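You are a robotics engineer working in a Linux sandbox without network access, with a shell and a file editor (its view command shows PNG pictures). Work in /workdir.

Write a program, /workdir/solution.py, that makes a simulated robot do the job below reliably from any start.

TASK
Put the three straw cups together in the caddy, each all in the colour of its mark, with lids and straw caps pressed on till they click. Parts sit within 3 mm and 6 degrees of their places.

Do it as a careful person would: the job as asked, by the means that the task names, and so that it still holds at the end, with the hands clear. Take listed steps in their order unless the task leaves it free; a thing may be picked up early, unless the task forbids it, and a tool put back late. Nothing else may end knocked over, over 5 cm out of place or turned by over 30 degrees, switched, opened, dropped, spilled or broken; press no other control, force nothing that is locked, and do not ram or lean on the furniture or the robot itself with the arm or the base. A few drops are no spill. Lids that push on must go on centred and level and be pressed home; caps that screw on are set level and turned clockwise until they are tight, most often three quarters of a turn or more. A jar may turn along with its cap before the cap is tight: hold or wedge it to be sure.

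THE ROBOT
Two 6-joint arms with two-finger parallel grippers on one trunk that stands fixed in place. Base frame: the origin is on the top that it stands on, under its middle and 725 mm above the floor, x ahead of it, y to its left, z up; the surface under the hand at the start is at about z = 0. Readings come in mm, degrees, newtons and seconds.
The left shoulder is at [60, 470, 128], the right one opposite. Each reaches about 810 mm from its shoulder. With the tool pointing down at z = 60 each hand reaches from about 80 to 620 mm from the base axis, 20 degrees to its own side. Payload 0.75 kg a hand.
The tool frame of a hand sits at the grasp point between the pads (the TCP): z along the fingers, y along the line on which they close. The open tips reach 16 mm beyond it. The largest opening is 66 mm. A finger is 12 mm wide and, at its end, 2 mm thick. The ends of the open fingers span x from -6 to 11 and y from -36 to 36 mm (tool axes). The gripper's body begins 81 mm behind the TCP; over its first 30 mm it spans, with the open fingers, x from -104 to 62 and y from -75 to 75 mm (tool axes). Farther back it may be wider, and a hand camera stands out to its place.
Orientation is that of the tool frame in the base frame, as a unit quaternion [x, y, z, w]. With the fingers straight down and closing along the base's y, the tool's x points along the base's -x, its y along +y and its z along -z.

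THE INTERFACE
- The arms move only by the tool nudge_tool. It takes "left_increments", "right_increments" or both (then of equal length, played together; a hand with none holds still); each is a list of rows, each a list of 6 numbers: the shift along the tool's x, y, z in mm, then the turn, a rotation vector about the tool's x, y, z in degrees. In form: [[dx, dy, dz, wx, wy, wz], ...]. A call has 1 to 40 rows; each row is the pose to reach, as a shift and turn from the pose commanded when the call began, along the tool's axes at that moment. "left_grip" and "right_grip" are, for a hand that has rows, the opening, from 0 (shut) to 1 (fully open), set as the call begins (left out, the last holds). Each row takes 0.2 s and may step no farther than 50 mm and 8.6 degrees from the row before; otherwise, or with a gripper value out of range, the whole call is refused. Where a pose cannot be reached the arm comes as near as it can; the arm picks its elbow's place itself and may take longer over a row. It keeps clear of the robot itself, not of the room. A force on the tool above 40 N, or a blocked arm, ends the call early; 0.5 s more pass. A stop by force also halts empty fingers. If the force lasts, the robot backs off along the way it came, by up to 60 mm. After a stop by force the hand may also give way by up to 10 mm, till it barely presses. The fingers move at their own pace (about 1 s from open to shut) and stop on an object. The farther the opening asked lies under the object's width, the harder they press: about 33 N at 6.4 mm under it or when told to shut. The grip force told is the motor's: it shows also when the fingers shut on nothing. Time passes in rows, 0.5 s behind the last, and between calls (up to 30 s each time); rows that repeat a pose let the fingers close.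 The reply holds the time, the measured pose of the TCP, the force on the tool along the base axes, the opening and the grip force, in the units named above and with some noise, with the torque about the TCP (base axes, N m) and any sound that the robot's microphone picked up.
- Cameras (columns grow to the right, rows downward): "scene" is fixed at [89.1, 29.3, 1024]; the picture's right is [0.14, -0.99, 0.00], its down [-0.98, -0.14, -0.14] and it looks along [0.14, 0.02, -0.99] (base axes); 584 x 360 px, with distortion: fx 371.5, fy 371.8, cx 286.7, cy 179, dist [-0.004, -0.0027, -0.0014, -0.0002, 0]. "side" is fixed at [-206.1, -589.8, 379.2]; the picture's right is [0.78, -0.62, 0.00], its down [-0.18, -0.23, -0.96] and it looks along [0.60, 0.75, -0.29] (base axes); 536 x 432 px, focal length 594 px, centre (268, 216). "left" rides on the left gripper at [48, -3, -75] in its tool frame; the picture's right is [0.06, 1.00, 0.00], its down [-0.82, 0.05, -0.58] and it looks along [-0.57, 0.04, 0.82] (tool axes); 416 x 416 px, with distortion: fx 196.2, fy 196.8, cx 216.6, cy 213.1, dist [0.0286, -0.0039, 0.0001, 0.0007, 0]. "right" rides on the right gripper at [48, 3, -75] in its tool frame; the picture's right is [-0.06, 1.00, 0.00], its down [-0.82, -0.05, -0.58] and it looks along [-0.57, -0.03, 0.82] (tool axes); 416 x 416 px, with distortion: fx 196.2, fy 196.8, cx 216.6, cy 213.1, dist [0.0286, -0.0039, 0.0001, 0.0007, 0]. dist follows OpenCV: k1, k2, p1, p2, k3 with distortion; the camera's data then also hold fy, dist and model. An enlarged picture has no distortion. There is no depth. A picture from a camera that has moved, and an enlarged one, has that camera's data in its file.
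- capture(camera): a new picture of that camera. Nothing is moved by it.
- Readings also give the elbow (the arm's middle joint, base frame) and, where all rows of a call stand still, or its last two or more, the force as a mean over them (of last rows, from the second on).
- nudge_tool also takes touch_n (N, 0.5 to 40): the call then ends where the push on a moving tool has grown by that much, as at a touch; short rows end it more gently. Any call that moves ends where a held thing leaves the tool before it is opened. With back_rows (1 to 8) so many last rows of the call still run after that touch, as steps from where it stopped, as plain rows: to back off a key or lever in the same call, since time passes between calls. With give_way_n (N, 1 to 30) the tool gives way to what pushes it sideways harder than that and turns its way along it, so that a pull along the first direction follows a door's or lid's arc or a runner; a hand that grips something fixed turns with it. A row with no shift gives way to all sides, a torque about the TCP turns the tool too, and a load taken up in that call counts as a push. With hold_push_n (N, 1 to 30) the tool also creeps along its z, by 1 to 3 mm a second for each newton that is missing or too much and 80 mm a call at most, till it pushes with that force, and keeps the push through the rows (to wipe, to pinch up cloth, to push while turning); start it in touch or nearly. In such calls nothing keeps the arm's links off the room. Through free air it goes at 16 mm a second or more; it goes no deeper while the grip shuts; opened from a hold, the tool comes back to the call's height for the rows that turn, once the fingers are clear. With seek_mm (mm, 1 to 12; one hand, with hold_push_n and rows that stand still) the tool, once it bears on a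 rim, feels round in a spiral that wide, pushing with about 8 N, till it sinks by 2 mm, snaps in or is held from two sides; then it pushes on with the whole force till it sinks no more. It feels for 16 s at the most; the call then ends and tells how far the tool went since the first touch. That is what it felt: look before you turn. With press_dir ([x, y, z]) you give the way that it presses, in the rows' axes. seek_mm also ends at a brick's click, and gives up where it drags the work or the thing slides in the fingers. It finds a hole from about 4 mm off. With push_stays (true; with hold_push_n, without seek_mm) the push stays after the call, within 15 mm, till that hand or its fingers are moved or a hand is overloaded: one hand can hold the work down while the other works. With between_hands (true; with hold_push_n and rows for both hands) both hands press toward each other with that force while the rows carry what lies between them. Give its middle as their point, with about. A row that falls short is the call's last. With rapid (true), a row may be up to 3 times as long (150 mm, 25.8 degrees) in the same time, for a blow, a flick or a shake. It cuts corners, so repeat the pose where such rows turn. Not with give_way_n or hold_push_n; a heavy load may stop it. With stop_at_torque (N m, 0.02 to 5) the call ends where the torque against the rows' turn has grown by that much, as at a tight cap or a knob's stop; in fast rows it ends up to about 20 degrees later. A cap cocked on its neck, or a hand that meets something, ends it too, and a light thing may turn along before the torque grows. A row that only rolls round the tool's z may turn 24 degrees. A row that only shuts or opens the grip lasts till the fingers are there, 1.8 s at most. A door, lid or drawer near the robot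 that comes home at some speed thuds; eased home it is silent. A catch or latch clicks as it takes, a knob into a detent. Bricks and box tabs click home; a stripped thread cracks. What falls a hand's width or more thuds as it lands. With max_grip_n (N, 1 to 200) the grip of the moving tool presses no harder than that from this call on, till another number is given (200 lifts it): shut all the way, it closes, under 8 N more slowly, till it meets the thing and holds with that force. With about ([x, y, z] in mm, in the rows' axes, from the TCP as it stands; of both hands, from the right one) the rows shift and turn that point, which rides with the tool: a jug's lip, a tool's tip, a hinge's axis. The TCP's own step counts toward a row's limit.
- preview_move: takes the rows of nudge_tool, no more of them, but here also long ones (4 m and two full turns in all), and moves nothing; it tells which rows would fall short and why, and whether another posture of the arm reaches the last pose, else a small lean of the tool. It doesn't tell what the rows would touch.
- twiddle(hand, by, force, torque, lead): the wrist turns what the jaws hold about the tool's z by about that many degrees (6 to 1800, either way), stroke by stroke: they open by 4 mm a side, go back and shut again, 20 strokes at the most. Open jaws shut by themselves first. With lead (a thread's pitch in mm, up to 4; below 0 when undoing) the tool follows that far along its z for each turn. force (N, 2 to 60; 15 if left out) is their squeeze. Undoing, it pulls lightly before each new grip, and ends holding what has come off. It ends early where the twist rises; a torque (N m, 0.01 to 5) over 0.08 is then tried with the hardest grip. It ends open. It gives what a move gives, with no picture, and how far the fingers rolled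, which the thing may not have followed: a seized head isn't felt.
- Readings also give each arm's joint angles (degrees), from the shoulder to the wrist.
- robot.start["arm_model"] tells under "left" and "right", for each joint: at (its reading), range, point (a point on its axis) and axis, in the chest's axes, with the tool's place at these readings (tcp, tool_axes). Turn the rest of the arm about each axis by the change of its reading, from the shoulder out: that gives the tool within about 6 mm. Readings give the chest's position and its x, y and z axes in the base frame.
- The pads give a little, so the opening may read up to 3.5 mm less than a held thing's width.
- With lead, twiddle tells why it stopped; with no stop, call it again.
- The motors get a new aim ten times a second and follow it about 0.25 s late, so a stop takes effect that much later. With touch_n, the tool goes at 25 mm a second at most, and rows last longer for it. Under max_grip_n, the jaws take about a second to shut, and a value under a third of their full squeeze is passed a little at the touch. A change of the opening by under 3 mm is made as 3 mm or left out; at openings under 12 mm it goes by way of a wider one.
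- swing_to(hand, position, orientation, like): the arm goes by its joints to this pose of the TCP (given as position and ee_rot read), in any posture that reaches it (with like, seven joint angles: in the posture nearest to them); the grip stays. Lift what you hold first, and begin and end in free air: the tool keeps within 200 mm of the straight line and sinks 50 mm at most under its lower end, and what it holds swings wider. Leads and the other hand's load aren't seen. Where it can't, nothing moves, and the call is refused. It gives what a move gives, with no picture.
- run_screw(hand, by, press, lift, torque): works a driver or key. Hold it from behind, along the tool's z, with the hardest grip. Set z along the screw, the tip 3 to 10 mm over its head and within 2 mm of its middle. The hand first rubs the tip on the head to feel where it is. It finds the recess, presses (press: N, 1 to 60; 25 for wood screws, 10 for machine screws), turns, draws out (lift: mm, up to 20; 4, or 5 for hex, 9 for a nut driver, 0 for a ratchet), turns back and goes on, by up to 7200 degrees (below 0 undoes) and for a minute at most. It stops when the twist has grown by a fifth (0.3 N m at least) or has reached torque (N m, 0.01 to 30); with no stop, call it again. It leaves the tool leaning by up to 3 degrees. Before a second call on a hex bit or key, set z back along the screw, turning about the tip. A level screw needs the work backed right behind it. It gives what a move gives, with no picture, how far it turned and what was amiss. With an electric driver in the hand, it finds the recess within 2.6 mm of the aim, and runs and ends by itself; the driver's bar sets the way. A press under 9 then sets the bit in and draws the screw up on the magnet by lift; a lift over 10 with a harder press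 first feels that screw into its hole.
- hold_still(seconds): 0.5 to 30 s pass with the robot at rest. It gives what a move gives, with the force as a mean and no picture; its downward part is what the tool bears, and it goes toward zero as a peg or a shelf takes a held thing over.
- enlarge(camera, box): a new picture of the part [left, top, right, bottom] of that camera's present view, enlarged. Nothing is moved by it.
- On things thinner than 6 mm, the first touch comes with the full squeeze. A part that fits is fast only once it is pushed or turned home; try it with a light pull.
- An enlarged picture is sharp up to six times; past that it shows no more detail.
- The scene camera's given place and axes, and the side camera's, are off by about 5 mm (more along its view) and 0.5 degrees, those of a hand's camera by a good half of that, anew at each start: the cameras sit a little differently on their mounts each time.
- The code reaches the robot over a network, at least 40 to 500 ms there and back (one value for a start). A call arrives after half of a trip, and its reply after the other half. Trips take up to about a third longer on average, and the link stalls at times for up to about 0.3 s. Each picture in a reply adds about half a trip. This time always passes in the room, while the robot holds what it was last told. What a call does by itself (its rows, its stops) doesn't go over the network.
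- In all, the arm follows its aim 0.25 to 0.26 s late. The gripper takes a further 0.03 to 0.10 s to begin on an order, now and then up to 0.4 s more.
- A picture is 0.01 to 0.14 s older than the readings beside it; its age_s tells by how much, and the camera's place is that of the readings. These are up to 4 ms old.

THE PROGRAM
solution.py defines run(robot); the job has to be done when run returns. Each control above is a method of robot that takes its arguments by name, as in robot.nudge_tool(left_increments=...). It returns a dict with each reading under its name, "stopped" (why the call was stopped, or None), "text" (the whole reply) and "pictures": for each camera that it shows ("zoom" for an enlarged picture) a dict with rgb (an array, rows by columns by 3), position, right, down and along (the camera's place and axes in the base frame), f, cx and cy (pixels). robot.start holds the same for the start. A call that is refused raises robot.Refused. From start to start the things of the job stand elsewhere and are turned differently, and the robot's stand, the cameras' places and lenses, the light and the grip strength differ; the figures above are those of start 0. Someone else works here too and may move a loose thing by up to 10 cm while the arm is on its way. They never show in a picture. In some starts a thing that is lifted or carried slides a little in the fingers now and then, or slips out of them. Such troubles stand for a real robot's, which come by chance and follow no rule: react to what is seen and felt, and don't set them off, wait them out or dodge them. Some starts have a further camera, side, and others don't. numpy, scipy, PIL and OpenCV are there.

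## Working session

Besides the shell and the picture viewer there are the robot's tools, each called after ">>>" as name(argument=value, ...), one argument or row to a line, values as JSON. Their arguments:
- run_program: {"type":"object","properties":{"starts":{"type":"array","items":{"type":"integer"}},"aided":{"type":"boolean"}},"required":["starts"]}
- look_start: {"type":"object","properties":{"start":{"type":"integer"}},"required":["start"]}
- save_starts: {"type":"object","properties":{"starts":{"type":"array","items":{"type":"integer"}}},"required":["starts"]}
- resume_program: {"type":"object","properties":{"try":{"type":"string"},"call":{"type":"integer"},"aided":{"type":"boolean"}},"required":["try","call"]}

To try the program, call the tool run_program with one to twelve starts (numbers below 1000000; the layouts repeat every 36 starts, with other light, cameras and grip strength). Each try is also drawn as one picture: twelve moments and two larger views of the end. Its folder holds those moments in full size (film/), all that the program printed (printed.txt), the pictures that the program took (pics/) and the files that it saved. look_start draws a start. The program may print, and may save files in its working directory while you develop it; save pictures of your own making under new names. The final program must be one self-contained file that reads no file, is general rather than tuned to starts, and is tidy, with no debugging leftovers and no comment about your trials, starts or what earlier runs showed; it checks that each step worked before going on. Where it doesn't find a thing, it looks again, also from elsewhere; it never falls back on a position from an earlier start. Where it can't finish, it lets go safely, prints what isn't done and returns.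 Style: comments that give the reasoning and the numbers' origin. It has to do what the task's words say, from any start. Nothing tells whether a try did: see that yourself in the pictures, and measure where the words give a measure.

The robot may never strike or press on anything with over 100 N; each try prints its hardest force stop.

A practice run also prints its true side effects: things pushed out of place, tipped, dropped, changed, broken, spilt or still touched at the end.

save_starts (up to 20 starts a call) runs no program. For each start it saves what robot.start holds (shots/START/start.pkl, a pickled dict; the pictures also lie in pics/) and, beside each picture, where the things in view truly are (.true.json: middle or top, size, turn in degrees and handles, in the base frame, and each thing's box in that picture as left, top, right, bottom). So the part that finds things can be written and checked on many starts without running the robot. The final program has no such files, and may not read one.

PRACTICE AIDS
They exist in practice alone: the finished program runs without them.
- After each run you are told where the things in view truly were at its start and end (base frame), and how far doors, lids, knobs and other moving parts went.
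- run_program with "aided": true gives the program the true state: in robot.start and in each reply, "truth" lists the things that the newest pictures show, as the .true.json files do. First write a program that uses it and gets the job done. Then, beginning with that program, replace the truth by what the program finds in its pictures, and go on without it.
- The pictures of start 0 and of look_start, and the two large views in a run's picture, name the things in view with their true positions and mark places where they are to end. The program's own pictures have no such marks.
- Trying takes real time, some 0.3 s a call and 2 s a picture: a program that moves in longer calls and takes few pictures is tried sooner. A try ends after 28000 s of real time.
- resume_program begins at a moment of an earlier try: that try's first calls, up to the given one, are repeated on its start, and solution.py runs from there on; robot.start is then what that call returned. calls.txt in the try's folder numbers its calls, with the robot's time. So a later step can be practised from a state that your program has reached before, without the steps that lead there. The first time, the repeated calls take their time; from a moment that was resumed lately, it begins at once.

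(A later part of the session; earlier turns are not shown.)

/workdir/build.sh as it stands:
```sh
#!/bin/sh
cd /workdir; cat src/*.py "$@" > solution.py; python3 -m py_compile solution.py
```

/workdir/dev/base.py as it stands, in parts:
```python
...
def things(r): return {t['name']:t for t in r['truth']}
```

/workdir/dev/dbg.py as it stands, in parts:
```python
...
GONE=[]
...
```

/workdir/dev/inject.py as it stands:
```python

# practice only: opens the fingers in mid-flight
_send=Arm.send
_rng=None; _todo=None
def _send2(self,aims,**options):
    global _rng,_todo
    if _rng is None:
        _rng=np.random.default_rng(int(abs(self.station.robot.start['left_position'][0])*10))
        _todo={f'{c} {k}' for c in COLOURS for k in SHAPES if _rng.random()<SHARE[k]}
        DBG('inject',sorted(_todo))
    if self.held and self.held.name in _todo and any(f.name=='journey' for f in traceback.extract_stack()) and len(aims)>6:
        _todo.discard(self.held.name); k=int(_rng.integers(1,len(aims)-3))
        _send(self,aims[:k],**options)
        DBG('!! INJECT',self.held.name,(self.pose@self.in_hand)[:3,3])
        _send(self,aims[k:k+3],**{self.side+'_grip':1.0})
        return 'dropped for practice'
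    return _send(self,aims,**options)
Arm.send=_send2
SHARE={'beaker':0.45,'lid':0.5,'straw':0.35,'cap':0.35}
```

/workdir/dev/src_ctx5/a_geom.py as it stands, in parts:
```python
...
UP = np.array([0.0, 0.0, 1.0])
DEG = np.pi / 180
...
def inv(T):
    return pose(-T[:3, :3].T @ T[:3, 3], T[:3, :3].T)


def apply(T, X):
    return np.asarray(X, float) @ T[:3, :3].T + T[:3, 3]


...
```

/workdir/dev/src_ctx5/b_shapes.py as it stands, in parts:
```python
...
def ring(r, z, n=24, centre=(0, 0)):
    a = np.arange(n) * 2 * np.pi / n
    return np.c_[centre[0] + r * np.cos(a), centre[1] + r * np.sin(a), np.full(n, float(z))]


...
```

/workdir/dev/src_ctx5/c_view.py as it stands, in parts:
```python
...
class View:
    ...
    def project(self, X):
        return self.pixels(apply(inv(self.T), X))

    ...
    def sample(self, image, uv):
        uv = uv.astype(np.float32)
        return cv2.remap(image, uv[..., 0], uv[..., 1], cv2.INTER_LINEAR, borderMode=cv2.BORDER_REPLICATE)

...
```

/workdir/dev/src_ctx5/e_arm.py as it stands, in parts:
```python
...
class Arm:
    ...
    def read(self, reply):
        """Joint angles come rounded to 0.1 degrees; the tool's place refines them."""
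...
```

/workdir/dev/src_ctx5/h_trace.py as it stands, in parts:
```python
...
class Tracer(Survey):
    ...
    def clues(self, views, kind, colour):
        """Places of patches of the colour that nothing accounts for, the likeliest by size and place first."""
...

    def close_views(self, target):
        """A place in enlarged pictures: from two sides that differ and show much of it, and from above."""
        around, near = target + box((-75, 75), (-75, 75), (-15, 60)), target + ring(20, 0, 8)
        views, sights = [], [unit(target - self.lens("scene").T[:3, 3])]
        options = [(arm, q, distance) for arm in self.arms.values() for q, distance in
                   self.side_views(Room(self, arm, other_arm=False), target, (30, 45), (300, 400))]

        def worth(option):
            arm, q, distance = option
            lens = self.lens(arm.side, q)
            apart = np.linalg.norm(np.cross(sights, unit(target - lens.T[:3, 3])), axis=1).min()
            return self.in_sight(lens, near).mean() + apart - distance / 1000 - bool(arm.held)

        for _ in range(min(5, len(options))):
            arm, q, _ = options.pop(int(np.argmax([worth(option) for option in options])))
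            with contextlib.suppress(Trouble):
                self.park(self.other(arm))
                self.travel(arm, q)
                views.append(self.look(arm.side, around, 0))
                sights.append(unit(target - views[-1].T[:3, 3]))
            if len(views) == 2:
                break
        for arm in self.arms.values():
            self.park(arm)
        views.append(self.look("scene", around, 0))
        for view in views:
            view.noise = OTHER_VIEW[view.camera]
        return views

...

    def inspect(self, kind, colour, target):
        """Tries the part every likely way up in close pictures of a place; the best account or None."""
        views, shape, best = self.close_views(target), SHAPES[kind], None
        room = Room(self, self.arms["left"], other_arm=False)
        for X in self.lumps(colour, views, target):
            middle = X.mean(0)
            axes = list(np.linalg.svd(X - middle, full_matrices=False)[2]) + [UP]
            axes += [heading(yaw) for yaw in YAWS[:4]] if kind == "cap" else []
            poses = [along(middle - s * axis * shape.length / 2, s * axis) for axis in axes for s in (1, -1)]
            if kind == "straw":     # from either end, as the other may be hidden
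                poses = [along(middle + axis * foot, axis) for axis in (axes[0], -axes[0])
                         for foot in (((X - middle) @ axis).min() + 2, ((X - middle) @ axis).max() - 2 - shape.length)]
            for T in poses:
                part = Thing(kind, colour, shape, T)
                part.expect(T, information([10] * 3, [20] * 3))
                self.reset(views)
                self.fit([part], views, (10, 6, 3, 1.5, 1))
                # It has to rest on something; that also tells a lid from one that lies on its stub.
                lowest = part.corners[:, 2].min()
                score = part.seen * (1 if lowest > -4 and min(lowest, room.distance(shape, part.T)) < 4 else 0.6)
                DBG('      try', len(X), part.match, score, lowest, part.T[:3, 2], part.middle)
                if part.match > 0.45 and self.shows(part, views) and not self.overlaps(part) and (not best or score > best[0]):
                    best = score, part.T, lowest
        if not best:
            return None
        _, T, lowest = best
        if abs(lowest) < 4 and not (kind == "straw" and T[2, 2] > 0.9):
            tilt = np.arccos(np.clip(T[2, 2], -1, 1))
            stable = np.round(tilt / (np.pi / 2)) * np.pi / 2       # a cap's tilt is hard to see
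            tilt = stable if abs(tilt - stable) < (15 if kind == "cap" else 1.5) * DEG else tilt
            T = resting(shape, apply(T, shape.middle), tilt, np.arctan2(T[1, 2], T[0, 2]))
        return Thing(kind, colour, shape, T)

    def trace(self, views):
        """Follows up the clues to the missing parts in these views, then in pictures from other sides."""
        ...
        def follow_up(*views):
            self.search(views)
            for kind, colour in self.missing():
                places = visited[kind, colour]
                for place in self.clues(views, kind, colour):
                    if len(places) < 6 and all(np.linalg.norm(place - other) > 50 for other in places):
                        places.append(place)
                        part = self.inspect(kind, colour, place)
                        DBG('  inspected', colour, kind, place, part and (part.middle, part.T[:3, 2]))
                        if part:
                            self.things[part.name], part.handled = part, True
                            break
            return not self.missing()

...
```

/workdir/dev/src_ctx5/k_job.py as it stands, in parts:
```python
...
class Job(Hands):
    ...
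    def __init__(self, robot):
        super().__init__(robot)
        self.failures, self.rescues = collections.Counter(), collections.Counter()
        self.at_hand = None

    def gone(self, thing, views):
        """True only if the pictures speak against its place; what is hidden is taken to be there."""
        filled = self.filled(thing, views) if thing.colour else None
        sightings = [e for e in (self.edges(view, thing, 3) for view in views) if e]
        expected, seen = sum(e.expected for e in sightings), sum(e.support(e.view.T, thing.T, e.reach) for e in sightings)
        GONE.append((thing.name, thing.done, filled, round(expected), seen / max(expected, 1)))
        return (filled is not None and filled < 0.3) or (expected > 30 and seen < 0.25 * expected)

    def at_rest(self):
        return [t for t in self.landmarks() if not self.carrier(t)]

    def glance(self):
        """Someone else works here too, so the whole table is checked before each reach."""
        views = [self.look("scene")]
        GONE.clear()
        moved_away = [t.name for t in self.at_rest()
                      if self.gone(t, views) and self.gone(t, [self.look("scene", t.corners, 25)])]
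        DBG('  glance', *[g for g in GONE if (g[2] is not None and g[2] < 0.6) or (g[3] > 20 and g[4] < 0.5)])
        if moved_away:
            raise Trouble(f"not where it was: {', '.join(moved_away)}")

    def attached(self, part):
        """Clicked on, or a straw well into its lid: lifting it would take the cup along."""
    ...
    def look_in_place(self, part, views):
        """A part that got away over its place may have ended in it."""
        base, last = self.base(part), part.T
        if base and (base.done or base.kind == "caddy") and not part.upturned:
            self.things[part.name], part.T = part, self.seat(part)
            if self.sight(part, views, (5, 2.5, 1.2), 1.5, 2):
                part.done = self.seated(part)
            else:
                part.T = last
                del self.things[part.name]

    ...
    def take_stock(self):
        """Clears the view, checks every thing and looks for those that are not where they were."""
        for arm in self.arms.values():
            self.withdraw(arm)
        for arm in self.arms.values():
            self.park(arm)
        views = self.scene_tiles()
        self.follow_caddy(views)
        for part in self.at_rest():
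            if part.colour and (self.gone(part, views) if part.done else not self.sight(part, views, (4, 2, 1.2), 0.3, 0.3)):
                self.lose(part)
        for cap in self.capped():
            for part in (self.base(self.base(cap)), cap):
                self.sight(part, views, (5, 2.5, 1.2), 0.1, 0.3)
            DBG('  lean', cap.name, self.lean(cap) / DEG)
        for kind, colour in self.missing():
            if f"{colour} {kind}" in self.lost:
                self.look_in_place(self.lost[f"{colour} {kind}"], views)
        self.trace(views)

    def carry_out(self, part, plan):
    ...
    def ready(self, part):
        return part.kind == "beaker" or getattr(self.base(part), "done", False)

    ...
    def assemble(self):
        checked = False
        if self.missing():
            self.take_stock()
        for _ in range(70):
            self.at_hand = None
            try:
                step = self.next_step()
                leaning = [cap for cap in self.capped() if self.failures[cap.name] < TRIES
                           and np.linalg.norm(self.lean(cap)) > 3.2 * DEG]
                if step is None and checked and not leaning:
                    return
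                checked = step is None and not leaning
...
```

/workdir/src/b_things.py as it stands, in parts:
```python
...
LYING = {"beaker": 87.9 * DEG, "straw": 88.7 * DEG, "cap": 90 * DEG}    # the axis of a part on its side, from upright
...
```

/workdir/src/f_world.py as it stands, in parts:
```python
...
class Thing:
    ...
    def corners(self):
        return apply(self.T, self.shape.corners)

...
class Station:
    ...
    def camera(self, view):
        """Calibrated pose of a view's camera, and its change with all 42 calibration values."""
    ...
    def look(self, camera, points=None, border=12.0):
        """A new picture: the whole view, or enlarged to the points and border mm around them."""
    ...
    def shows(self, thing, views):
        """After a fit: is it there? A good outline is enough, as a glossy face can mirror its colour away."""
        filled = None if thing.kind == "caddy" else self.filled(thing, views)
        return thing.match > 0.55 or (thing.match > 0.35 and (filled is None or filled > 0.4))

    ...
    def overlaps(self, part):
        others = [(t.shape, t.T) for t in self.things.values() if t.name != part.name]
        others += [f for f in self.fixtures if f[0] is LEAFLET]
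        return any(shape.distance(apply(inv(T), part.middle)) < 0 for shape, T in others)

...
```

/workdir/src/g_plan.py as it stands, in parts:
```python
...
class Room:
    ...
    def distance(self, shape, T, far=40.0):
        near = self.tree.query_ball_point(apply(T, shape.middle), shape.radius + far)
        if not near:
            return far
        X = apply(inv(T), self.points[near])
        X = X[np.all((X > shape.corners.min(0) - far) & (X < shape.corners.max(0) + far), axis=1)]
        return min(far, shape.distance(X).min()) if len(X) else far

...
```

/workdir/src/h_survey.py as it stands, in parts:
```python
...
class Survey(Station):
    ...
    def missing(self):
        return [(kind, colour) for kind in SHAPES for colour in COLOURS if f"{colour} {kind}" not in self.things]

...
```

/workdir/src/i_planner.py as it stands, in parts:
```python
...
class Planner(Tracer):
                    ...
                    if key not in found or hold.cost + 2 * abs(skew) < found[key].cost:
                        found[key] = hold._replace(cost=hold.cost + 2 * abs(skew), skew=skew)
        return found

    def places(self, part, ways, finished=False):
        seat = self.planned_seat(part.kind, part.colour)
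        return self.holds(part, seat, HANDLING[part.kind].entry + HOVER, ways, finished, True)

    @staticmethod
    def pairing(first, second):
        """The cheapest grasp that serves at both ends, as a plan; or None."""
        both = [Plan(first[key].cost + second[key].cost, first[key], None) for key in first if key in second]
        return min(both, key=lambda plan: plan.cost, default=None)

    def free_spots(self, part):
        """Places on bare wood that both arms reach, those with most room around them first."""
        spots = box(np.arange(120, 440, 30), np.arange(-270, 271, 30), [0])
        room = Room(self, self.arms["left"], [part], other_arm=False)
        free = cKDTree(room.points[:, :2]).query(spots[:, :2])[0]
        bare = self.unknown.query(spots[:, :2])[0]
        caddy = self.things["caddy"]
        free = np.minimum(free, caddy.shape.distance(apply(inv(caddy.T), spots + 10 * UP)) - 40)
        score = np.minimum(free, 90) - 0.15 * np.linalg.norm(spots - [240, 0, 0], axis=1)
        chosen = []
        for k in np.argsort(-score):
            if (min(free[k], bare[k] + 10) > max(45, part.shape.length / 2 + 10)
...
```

```bash
cd /workdir && python3 - <<'E'
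def sub(f,a,b):
    s=open(f).read(); assert s.count(a)==1,(f,a,s.count(a)); open(f,'w').write(s.replace(a,b))
sub('src/h_trace.py','''    def inspect(self, kind, colour, target):''','''    @staticmethod
    def bore_shade(lid, view):
        """How much darker than its face a lid is where the bore should open toward the camera.
        The outline alone hardly tells which way up it lies."""
        mouth, face = (19, 11) if apply(inv(lid.T), view.T[:3, 3])[2] > 9 else (8, 7)
        X = apply(lid.T, np.vstack([ring(1.5, mouth, 6), ring(16, face, 12)]))
        light = view.sample(view.hsv[..., 2], view.project(X)[None])[0]
        return 1 - light[:6].mean() / (np.median(light[6:]) + 1e-3)

    def inspect(self, kind, colour, target):''')
sub('src/h_trace.py','''                # It has to rest on something; that also tells a lid from one that lies on its stub.
                lowest = part.corners[:, 2].min()
                score = part.seen * (1 if lowest > -4 and min(lowest, room.distance(shape, part.T)) < 4 else 0.6)
''','''                lowest = part.corners[:, 2].min()       # it has to rest on something
                score = part.seen * (1 if lowest > -4 and min(lowest, room.distance(shape, part.T)) < 4 else 0.6)
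                if kind == "lid":
                    score *= 1 + 0.5 * np.mean([self.bore_shade(part, view) for view in views])
''')
sub('src/h_trace.py','''                if part.match > 0.45 and self.shows(part, views) and not self.overlaps(part) and (not best or score > best[0]):''','''                if part.match > 0.58 and not self.overlaps(part) and (not best or score > best[0]):''')
sub('src/h_trace.py','''            stable = np.round(tilt / (np.pi / 2)) * np.pi / 2       # a cap's tilt is hard to see
            tilt = stable if abs(tilt - stable) < (15 if kind == "cap" else 1.5) * DEG else tilt
''','''            stable = min((0, np.pi, LYING.get(kind, 0)), key=lambda angle: abs(angle - tilt))
            if abs(tilt - stable) < {"cap": 15, "straw": 1.5}.get(kind, 4) * DEG:       # as well as it can be seen
                tilt = stable
''')
sub('src/h_trace.py','''                for place in self.clues(views, kind, colour):
''','''                for place in self.clues(views, kind, colour) + self.haunts(kind, colour):
''')
sub('src/h_trace.py','''    def close_views(self, target):''','''    def haunts(self, kind, colour):
        """A part that got away may lie on or beside its own cup, where its colour does not stand out."""
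        beaker, last = self.things.get(f"{colour} beaker"), self.lost.get(f"{colour} {kind}")
        return [beaker.T[:3, 3] * [1, 1, 0] + 70 * UP] if beaker and last and last.handled else []

    def close_views(self, target):''')
sub('src/k_job.py','''        """A part that got away over its place may have ended in it."""
        base, last = self.base(part), part.T
        if base and (base.done or base.kind == "caddy") and not part.upturned:
''','''        """A part that got away over its place may have ended in it; a lid or a cap only if it has clicked."""
        last = part.T
        if self.ready(part) and (part.clicked or part.kind in ("beaker", "straw")):
''')
sub('src/k_job.py','''        """Someone else works here too, so the whole table is checked before each reach."""
        views = [self.look("scene")]
        GONE.clear()
        moved_away = [t.name for t in self.at_rest()
                      if self.gone(t, views) and self.gone(t, [self.look("scene", t.corners, 25)])]
''','''        """Someone else works here too, so the whole table is checked before each reach. A thing that
        keeps raising the alarm shows badly from above, and is left to the hands' cameras."""
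        views = [self.look("scene")]
        GONE.clear()
        moved_away = [t.name for t in self.at_rest() if self.alarms[t.name] < 3
                      and self.gone(t, views) and self.gone(t, [self.look("scene", t.corners, 25)])]
''')
sub('src/k_job.py','''        if moved_away:
''','''        if moved_away:
            self.alarms.update(moved_away)
            self.at_hand = None
''')
sub('src/k_job.py','''        self.failures, self.rescues = collections.Counter(), collections.Counter()
''','''        self.failures, self.rescues, self.alarms = (collections.Counter() for _ in range(3))
''')
sub('src/k_job.py','''        self.trace(views)
''','''        if self.missing():
            self.trace(views + [self.look("scene")])
''')
E
grep -n "place_holder\|self.search" src/*.py; sed -n '/def trace/,$p' src/h_trace.py
```

```text
src/h_survey.py:93:        self.place_holder()
src/h_survey.py:95:    def place_holder(self):
src/h_survey.py:176:        self.search(tiles)
src/h_survey.py:190:        self.search(views)
src/h_survey.py:195:        self.place_holder()
src/h_trace.py:131:            self.search(views)
    def trace(self, views):
        """Follows up the clues to the missing parts in these views, then in pictures from other sides."""
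        visited = collections.defaultdict(list)

        def follow_up(*views):
            self.search(views)
            for kind, colour in self.missing():
                places = visited[kind, colour]
                for place in self.clues(views, kind, colour) + self.haunts(kind, colour):
                    if len(places) < 6 and all(np.linalg.norm(place - other) > 50 for other in places):
                        places.append(place)
                        part = self.inspect(kind, colour, place)
                        DBG('  inspected', colour, kind, place, part and (part.middle, part.T[:3, 2]))
                        if part:
                            self.things[part.name], part.handled = part, True
                            break
            return not self.missing()

        self.floor = SURVEY_FLOOR
        try:
            if not follow_up(*views):
                last = [t.middle * [1, 1, 0] for name, t in self.lost.items() if name not in self.things]
                self.look_around(follow_up, last[:2])
        finally:
            self.floor = 0.0
```

```bash
cd /workdir && python3 - <<'E'
def sub(f,a,b):
    s=open(f).read(); assert s.count(a)==1,(f,a,s.count(a)); open(f,'w').write(s.replace(a,b))
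sub('src/k_job.py','''        if self.missing():
            self.trace(views + [self.look("scene")])
''','''        self.trace(views)
''')
sub('src/h_trace.py','''            if not follow_up(*views):''','''            if not follow_up(*views) and not follow_up(self.look("scene")):''')
sub('src/f_world.py','''part.middle)) < 0 for shape''','''part.middle)) < -3 for shape''')
E
./build.sh dev/dbg.py dev/inject.py && python3 dev/t24.py 0 3
```

```text
0 yCl80:2.2* gBl15:1.0 pBl15:1.0 yBl15:1.1 gLl15:1.0 yLl15:1.0 pLr30:1.3 pSl65:1.1 ySr65:1.0 gSl65:1.2 pCl80:1.0 yCl80:1.0 gCr105:2.7* gCl80:1.0 48
1 gBl15:1.0 pBr15:1.0 yBr45:1.6 yLr15:1.0 pLr15:1.0 gLr15:1.0 pSr65:1.0 ySr65:1.0 gSr65:1.0 yCr80:1.0 gCr90:1.8 pCr180:2.9* pCr80:1.0 36
2 pCr180:3.8* gBl15:1.0 yBr15:1.0 pBl30:1.8 pLr15:1.0 gLr15:1.1 yLl42:2.0 pSr65:1.0 ySr65:1.0 gSr65:1.0 pCr80:1.0 gCr80:1.3 yCr70:1.5 31
```

>>> run_program(
  starts=[17,18,19,20,21,22],
)

```text
start 17: the program ran to its end; ended at 2906 s after 1461 calls; force stops 0; side effects: none; picture: runs/017_start17/film.png
truly, at the start (base frame, mm): cup caddy middle [380.0, -23.0, 16.0], turned -99.0 degrees; green beaker middle [133.0, 40.0, 44.0], turned 141.0 degrees; green straw middle [352.0, -282.0, 75.0], turned -13.0 degrees; purple beaker middle [370.0, 342.0, 44.0], turned -163.0 degrees; purple straw middle [255.0, -260.0, 75.0], turned -13.0 degrees; yellow beaker middle [237.0, 186.0, 44.0], turned -162.0 degrees; yellow straw middle [303.0, -271.0, 75.0], turned -13.0 degrees; green beaker lid middle [227.0, -33.0, 11.0], turned -92.0 degrees; green straw cap middle [234.0, -136.0, 9.0], turned -37.0 degrees; purple beaker lid middle [366.0, 218.0, 11.0], turned 45.0 degrees; purple straw cap middle [195.0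, -254.0, 9.0], turned -105.0 degrees; yellow beaker lid middle [232.0, 67.0, 11.0], turned -88.0 degrees; yellow straw cap middle [458.0, -226.0, 9.0], turned 147.0 degrees; straw holder middle [303.0, -271.0, 16.0], turned -13.0 degrees; straw cup leaflet middle [615.0, -3.0, 133.0], turned -90.0 degrees; syrup tub middle [370.0, -395.0, 22.0], turned -90.0 degrees
truly, at the end (base frame, mm): cup caddy middle [380.0, -23.0, 16.0], turned -99.0 degrees; green beaker middle [398.0, 57.0, 54.0], turned -33.0 degrees; green straw middle [465.0, -112.0, 6.0], turned -15.0 degrees; purple beaker middle [385.0, -25.0, 54.0], turned 112.0 degrees; purple straw middle [385.0, -24.0, 84.0], turned 1.0 degrees; yellow beaker middle [374.0, -105.0, 54.0], turned 133.0 degrees; yellow straw middle [374.0, -104.0, 84.0], turned 16.0 degrees; green beaker lid middle [398.0, 57.0, 102.0], turned -92.0 degrees; green straw cap middle [234.0, -136.0, 9.0], turned -37.0 degrees; purple beaker lid middle [385.0, -25.0, 102.0], turned 123.0 degrees; purple straw cap middle [395.0, -76.0, 43.0], turned -155.0 degrees; yellow beaker lid middle [374.0, -105.0, 102.0], turned -147.0 degrees; yellow straw cap middle [373.0, -109.0, 154.0], turned -139.0 degrees; red pizza box inner wall middle [320.0, -519.0, 2.0], turned to 0.0 degrees (shut 90.0, open 0.0); red pizza box wall top middle [320.0, -547.0, 2.0], turned to -0.0 degrees (shut 90.0, open 0.0); red pizza box front wall middle [320.0, -576.0, 2.0], turned to -0.0 degrees (shut 90.0, open 0.0)
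truly, parts that move: red pizza box inner wall turns from 90 (shut) to 0 (open) degrees: 0 at the start, 0 to 0 on the way, 0 at the end; red pizza box wall top turns from 90 (shut) to 0 (open) degrees: -0 at the start, -0 to -0 on the way, -0 at the end; red pizza box front wall turns from 90 (shut) to 0 (open) degrees: -0 at the start, -0 to -0 on the way, -0 at the end; red pizza box right front ear turns from 90 (shut) to 0 (open) degrees: -0 at the start, -0 to -0 on the way, -0 at the end; red pizza box right side turns from 90 (shut) to 0 (open) degrees: -0 at the start, -0 to -0 on the way, -0 at the end
Trouble: the left arm was stopped: dropped for practice
Trouble: the purple beaker is not where it was
Trouble: the left arm was stopped: dropped for practice
Trouble: the left arm was stopped: dropped for practice
Trouble: the right arm was stopped: dropped for practice
Trouble: the left arm was stopped: dropped for practice
Trouble: the yellow lid is not between the fingers
Trouble: the right arm was stopped: dropped for practice
Trouble: no grasp takes the green straw to its place
Trouble: no grasp takes the green straw to its place
Trouble: no grasp takes the green straw to its place
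Trouble: no grasp takes the green straw to its place
Trouble: no grasp takes the green straw to its place
Trouble: no grasp takes the green straw to its place
Trouble: no grasp takes the green straw to its place
Trouble: the right arm was stopped: dropped for practice
Trouble: the yellow lid is not where it was
Trouble: no grasp takes the purple cap to its place
Trouble: no grasp takes the purple cap to its place
Trouble: no grasp takes the purple cap to its place
Trouble: no grasp takes the purple cap to its place
Trouble: no grasp takes the purple cap to its place
Trouble: no grasp takes the purple cap to its place
Trouble: no grasp takes the purple cap to its place
Not done: green straw, green cap, purple cap, yellow cap.

start 18: the program ran to its end; ended at 989 s after 676 calls; force stops 0; side effects: none; picture: runs/017_start18/film.png
truly, at the start (base frame, mm): cup caddy middle [366.0, -3.0, 16.0], turned -82.0 degrees; green beaker middle [394.0, 284.0, 44.0], turned 33.0 degrees; green straw middle [450.0, -315.0, 75.0], turned -10.0 degrees; purple beaker middle [171.0, 98.0, 44.0], turned -39.0 degrees; purple straw middle [352.0, -297.0, 75.0], turned -10.0 degrees; yellow beaker middle [152.0, 209.0, 44.0], turned -76.0 degrees; yellow straw middle [401.0, -306.0, 75.0], turned -10.0 degrees; green beaker lid middle [241.0, -41.0, 11.0], turned -113.0 degrees; green straw cap middle [273.0, -252.0, 9.0], turned 34.0 degrees; purple beaker lid middle [140.0, -149.0, 11.0], turned 34.0 degrees; purple straw cap middle [441.0, -195.0, 9.0], turned -66.0 degrees; yellow beaker lid middle [125.0, -22.0, 11.0], turned -117.0 degrees; yellow straw cap middle [232.0, -109.0, 9.0], turned 65.0 degrees; straw cup leaflet middle [587.0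, -30.0, 133.0], turned -84.0 degrees; straw holder middle [401.0, -306.0, 16.0], turned -10.0 degrees; sugared toast stick middle [305.0, -445.0, 18.0], turned -95.0 degrees
truly, at the end (base frame, mm): cup caddy middle [366.0, -3.0, 16.0], turned -82.0 degrees; green beaker middle [362.0, 79.0, 54.0], turned 31.0 degrees; green straw middle [361.0, 79.0, 84.0], turned -45.0 degrees; purple beaker middle [372.0, -2.0, 54.0], turned -84.0 degrees; purple straw middle [372.0, -1.0, 84.0], turned 26.0 degrees; yellow beaker middle [383.0, -83.0, 54.0], turned -160.0 degrees; yellow straw middle [383.0, -83.0, 84.0], turned -1.0 degrees; green beaker lid middle [362.0, 79.0, 102.0], turned -98.0 degrees; green straw cap middle [434.0, -28.0, 8.0], turned -169.0 degrees; purple beaker lid middle [372.0, -2.0, 102.0], turned 35.0 degrees; purple straw cap middle [372.0, -1.0, 154.0], turned 180.0 degrees; yellow beaker lid middle [383.0, -83.0, 102.0], turned 134.0 degrees; yellow straw cap middle [383.0, -83.0, 154.0], turned 170.0 degrees; sugared toast stick middle [305.0, -445.0, 18.0], turned -95.0 degrees; golden toast stick middle [245.0, -445.0, 18.0], turned -86.0 degrees; syrup tub middle [370.0, -445.0, 22.0], turned -90.0 degrees
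Trouble: the right arm was stopped: dropped for practice
Trouble: the left arm was stopped: dropped for practice
Trouble: the right arm was stopped: dropped for practice
Trouble: the right arm was stopped: dropped for practice
Trouble: the yellow cap lies the other way round
Trouble: the right arm was stopped: dropped for practice
Trouble: no grasp takes the green cap to its place
Trouble: no grasp takes the green cap to its place
Trouble: no grasp takes the green cap to its place
Trouble: no grasp takes the green cap to its place
Trouble: no grasp takes the green cap to its place
Trouble: no grasp takes the green cap to its place
Trouble: no grasp takes the green cap to its place
Not done: green cap.

start 19: the program ran to its end; ended at 1008 s after 542 calls; force stops 0; side effects: none; picture: runs/017_start19/film.png
truly, at the start (base frame, mm): cup caddy middle [315.0, 69.0, 16.0], turned -90.0 degrees; green beaker middle [441.0, 204.0, 44.0], turned -94.0 degrees; green straw middle [358.0, -175.0, 75.0], turned -2.0 degrees; purple beaker middle [93.0, 205.0, 44.0], turned 37.0 degrees; purple straw middle [258.0, -171.0, 75.0], turned -2.0 degrees; yellow beaker middle [490.0, 424.0, 44.0], turned 167.0 degrees; yellow straw middle [308.0, -173.0, 75.0], turned -2.0 degrees; green beaker lid middle [149.0, 64.0, 11.0], turned -103.0 degrees; green straw cap middle [306.0, 253.0, 9.0], turned -158.0 degrees; purple beaker lid middle [130.0, -117.0, 11.0], turned 105.0 degrees; purple straw cap middle [552.0, -203.0, 9.0], turned -61.0 degrees; yellow beaker lid middle [230.0, 248.0, 11.0], turned -100.0 degrees; yellow straw cap middle [378.0, -92.0, 9.0], turned -158.0 degrees; straw holder middle [308.0, -173.0, 16.0], turned -2.0 degrees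; sugared toast stick middle [305.0, -295.0, 18.0], turned -95.0 degrees; syrup tub middle [370.0, -295.0, 22.0], turned -90.0 degrees
truly, at the end (base frame, mm): cup caddy middle [315.0, 69.0, 16.0], turned -90.0 degrees; green beaker middle [322.0, 151.0, 54.0], turned 147.0 degrees; green straw middle [322.0, 151.0, 84.0], turned 30.0 degrees; purple beaker middle [321.0, 69.0, 54.0], turned 37.0 degrees; purple straw middle [322.0, 69.0, 84.0], turned 12.0 degrees; yellow beaker middle [321.0, -13.0, 54.0], turned 83.0 degrees; yellow straw middle [321.0, -14.0, 84.0], turned -3.0 degrees; green beaker lid middle [322.0, 151.0, 102.0], turned -110.0 degrees; green straw cap middle [322.0, 151.0, 154.0], turned -64.0 degrees; purple beaker lid middle [321.0, 69.0, 102.0], turned -173.0 degrees; purple straw cap middle [322.0, 69.0, 154.0], turned 147.0 degrees; yellow beaker lid middle [321.0, -13.0, 102.0], turned -112.0 degrees; yellow straw cap middle [321.0, -13.0, 154.0], turned -90.0 degrees; red pizza box front wall middle [320.0, -476.0, 2.0], turned to -0.0 degrees (shut 90.0, open 0.0); red pizza box middle [320.0, -583.0, 2.0], turned -180.0 degrees; red pizza box right front ear middle [218.0, -476.0, 2.0], turned to -0.0 degrees (shut 90.0, open 0.0)
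truly, parts that move: red pizza box front wall turns from 90 (shut) to 0 (open) degrees: -0 at the start, -0 to -0 on the way, -0 at the end; red pizza box wall top turns from 90 (shut) to 0 (open) degrees: -0 at the start, -0 to -0 on the way, -0 at the end; red pizza box right front ear turns from 90 (shut) to 0 (open) degrees: -0 at the start, -0 to -0 on the way, -0 at the end
Trouble: the left arm was stopped: dropped for practice
Trouble: the left arm was stopped: dropped for practice
Trouble: the right arm was stopped: dropped for practice
All three cups are together in the caddy.

start 20: the program ran to its end; ended at 1120 s after 669 calls; force stops 0; side effects: none; picture: runs/017_start20/film.png
truly, at the start (base frame, mm): cup caddy middle [410.0, 132.0, 16.0], turned 95.0 degrees; green beaker middle [137.0, 301.0, 44.0], turned 99.0 degrees; green straw middle [381.0, -70.0, 75.0], turned 19.0 degrees; purple beaker middle [450.0, 374.0, 44.0], turned -71.0 degrees; purple straw middle [286.0, -102.0, 75.0], turned 19.0 degrees; yellow beaker middle [299.0, 361.0, 44.0], turned -116.0 degrees; yellow straw middle [334.0, -86.0, 75.0], turned 19.0 degrees; green beaker lid middle [232.0, 99.0, 11.0], turned -100.0 degrees; green straw cap middle [449.0, -115.0, 9.0], turned -144.0 degrees; purple beaker lid middle [148.0, -79.0, 11.0], turned -64.0 degrees; purple straw cap middle [304.0, 93.0, 9.0], turned 38.0 degrees; yellow beaker lid middle [265.0, 203.0, 11.0], turned 130.0 degrees; yellow straw cap middle [223.0, -24.0, 9.0], turned 117.0 degrees; straw holder middle [334.0, -86.0, 16.0], turned 19.0 degrees; sugared toast stick middle [305.0, -295.0, 18.0], turned -95.0 degrees; golden toast stick middle [245.0, -295.0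, 18.0], turned -86.0 degrees
truly, at the end (base frame, mm): cup caddy middle [410.0, 132.0, 16.0], turned 95.0 degrees; green beaker middle [411.0, 51.0, 54.0], turned 14.0 degrees; green straw middle [411.0, 50.0, 84.0], turned 57.0 degrees; purple beaker middle [404.0, 132.0, 54.0], turned -71.0 degrees; purple straw middle [404.0, 133.0, 84.0], turned 49.0 degrees; yellow beaker middle [397.0, 213.0, 54.0], turned 134.0 degrees; yellow straw middle [397.0, 213.0, 84.0], turned 39.0 degrees; green beaker lid middle [411.0, 51.0, 102.0], turned -45.0 degrees; green straw cap middle [411.0, 50.0, 154.0], turned -169.0 degrees; purple beaker lid middle [404.0, 132.0, 102.0], turned 77.0 degrees; purple straw cap middle [404.0, 133.0, 154.0], turned -71.0 degrees; yellow beaker lid middle [397.0, 213.0, 102.0], turned -53.0 degrees; yellow straw cap middle [397.0, 213.0, 154.0], turned 30.0 degrees; red pizza box front wall middle [320.0, -476.0, 2.0], turned to -0.0 degrees (shut 90.0, open 0.0); red pizza box middle [320.0, -583.0, 2.0], turned -180.0 degrees; red pizza box right front ear middle [218.0, -476.0, 2.0], turned to -0.0 degrees (shut 90.0, open 0.0)
truly, parts that move: red pizza box front wall turns from 90 (shut) to 0 (open) degrees: -0 at the start, -0 to -0 on the way, -0 at the end; red pizza box wall top turns from 90 (shut) to 0 (open) degrees: -0 at the start, -0 to -0 on the way, -0 at the end; red pizza box right front ear turns from 90 (shut) to 0 (open) degrees: -0 at the start, -0 to -0 on the way, -0 at the end
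Trouble: the left arm was stopped: dropped for practice
Trouble: the left arm was stopped: dropped for practice
Trouble: the left arm was stopped: dropped for practice
Trouble: the left arm was stopped: dropped for practice
Trouble: no grasp takes the yellow lid to its place
Trouble: the green lid was tipped over and has to be found again
Trouble: the yellow lid was tipped over and has to be found again
Trouble: the right arm was stopped: dropped for practice
All three cups are together in the caddy.

start 21: the program ran to its end; ended at 969 s after 638 calls; force stops 0; side effects: none; picture: runs/017_start21/film.png
truly, at the start (base frame, mm): cup caddy middle [317.0, 79.0, 16.0], turned -78.0 degrees; green beaker middle [335.0, 330.0, 44.0], turned -97.0 degrees; green straw middle [343.0, -172.0, 75.0], turned -11.0 degrees; purple beaker middle [245.0, 305.0, 44.0], turned 12.0 degrees; purple straw middle [245.0, -153.0, 75.0], turned -11.0 degrees; yellow beaker middle [447.0, 210.0, 44.0], turned -150.0 degrees; yellow straw middle [294.0, -163.0, 75.0], turned -11.0 degrees; green beaker lid middle [145.0, -73.0, 11.0], turned 24.0 degrees; green straw cap middle [432.0, -29.0, 9.0], turned -13.0 degrees; purple beaker lid middle [102.0, 87.0, 11.0], turned 65.0 degrees; purple straw cap middle [175.0, 88.0, 9.0], turned -177.0 degrees; yellow beaker lid middle [138.0, 247.0, 11.0], turned 20.0 degrees; yellow straw cap middle [462.0, 48.0, 9.0], turned -13.0 degrees; straw holder middle [294.0, -163.0, 16.0], turned -11.0 degrees; sugared toast stick middle [305.0, -295.0, 18.0], turned -95.0 degrees; golden toast stick middle [245.0, -295.0, 18.0], turned -86.0 degrees
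truly, at the end (base frame, mm): cup caddy middle [317.0, 79.0, 16.0], turned -78.0 degrees; green beaker middle [306.0, 160.0, 54.0], turned 169.0 degrees; green straw middle [305.0, 160.0, 84.0], turned 17.0 degrees; purple beaker middle [322.0, 80.0, 54.0], turned 25.0 degrees; purple straw middle [333.0, -94.0, 5.0], turned 91.0 degrees; yellow beaker middle [340.0, 1.0, 54.0], turned -150.0 degrees; yellow straw middle [364.0, -78.0, 12.0], turned -45.0 degrees; green beaker lid middle [306.0, 160.0, 102.0], turned 130.0 degrees; green straw cap middle [305.0, 160.0, 154.0], turned -158.0 degrees; purple beaker lid middle [322.0, 80.0, 102.0], turned -112.0 degrees; purple straw cap middle [175.0, 88.0, 9.0], turned -177.0 degrees; yellow beaker lid middle [340.0, 1.0, 102.0], turned -76.0 degrees; yellow straw cap middle [462.0, 48.0, 9.0], turned -13.0 degrees; red pizza box front wall middle [320.0, -476.0, 2.0], turned to -0.0 degrees (shut 90.0, open 0.0); red pizza box middle [320.0, -583.0, 2.0], turned -180.0 degrees; red pizza box wall top middle [320.0, -447.0, 2.0], turned to -0.0 degrees (shut 90.0, open 0.0)
truly, parts that move: red pizza box front wall turns from 90 (shut) to 0 (open) degrees: -0 at the start, -0 to -0 on the way, -0 at the end; red pizza box wall top turns from 90 (shut) to 0 (open) degrees: -0 at the start, -0 to -0 on the way, -0 at the end; red pizza box right front ear turns from 90 (shut) to 0 (open) degrees: -0 at the start, -0 to -0 on the way, -0 at the end
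Trouble: the right arm was stopped: dropped for practice
Trouble: the left arm was stopped: dropped for practice
Trouble: the left arm was stopped: dropped for practice
Trouble: the left arm was stopped: dropped for practice
Trouble: the right arm was stopped: dropped for practice
Trouble: the right arm was stopped: dropped for practice
Trouble: no grasp takes the purple straw to its place
Trouble: no grasp takes the yellow straw to its place
Trouble: no grasp takes the purple straw to its place
Trouble: no grasp takes the yellow straw to its place
Trouble: no grasp takes the purple straw to its place
Trouble: no grasp takes the yellow straw to its place
Trouble: no grasp takes the purple straw to its place
Trouble: no grasp takes the yellow straw to its place
Trouble: no grasp takes the purple straw to its place
Trouble: no grasp takes the yellow straw to its place
Trouble: no grasp takes the purple straw to its place
Trouble: no grasp takes the yellow straw to its place
Trouble: no grasp takes the purple straw to its place
Trouble: no grasp takes the yellow straw to its place
Not done: purple straw, yellow straw, purple cap, yellow cap.

start 22: the program ran to its end; ended at 1066 s after 624 calls; force stops 0; side effects: none; picture: runs/017_start22/film.png
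truly, at the start (base frame, mm): cup caddy middle [336.0, -104.0, 16.0], turned -87.0 degrees; green beaker middle [316.0, 78.0, 44.0], turned 168.0 degrees; green straw middle [439.0, -307.0, 75.0], turned 33.0 degrees; purple beaker middle [196.0, 21.0, 44.0], turned 80.0 degrees; purple straw middle [355.0, -361.0, 75.0], turned 33.0 degrees; yellow beaker middle [331.0, 259.0, 44.0], turned -74.0 degrees; yellow straw middle [397.0, -334.0, 75.0], turned 33.0 degrees; green beaker lid middle [234.0, -70.0, 11.0], turned -87.0 degrees; green straw cap middle [436.0, -76.0, 9.0], turned 152.0 degrees; purple beaker lid middle [130.0, -195.0, 11.0], turned -94.0 degrees; purple straw cap middle [189.0, -308.0, 9.0], turned -25.0 degrees; yellow beaker lid middle [100.0, -81.0, 11.0], turned 37.0 degrees; yellow straw cap middle [248.0, -158.0, 9.0], turned 82.0 degrees; syrup tub middle [370.0, -495.0, 22.0], turned -90.0 degrees; sugared toast stick middle [305.0, -495.0, 18.0], turned -95.0 degrees; serving slate middle [310.0, -495.0, 4.0], turned -90.0 degrees
truly, at the end (base frame, mm): cup caddy middle [336.0, -104.0, 16.0], turned -87.0 degrees; green beaker middle [338.0, -23.0, 54.0], turned -98.0 degrees; green straw middle [338.0, -23.0, 84.0], turned -14.0 degrees; purple beaker middle [341.0, -104.0, 54.0], turned 18.0 degrees; purple straw middle [341.0, -105.0, 84.0], turned -17.0 degrees; yellow beaker middle [346.0, -186.0, 54.0], turned -146.0 degrees; yellow straw middle [346.0, -187.0, 84.0], turned -10.0 degrees; green beaker lid middle [338.0, -23.0, 102.0], turned -83.0 degrees; green straw cap middle [338.0, -23.0, 154.0], turned -162.0 degrees; purple beaker lid middle [341.0, -104.0, 102.0], turned 47.0 degrees; purple straw cap middle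 [341.0, -104.0, 154.0], turned 178.0 degrees; yellow beaker lid middle [346.0, -186.0, 102.0], turned -71.0 degrees; yellow straw cap middle [346.0, -187.0, 154.0], turned -114.0 degrees; sugared toast stick middle [305.0, -495.0, 18.0], turned -95.0 degrees; golden toast stick middle [245.0, -495.0, 18.0], turned -86.0 degrees; syrup tub middle [370.0, -495.0, 22.0], turned -90.0 degrees
Trouble: the left arm was stopped: dropped for practice
Trouble: the right arm was stopped: dropped for practice
Trouble: the right arm was stopped: dropped for practice
Trouble: the yellow cap lies the other way round
All three cups are together in the caddy.
```

```bash
cd /workdir && ./build.sh dev/dbg.py && grep -c INJECT solution.py
```

```text
0
```

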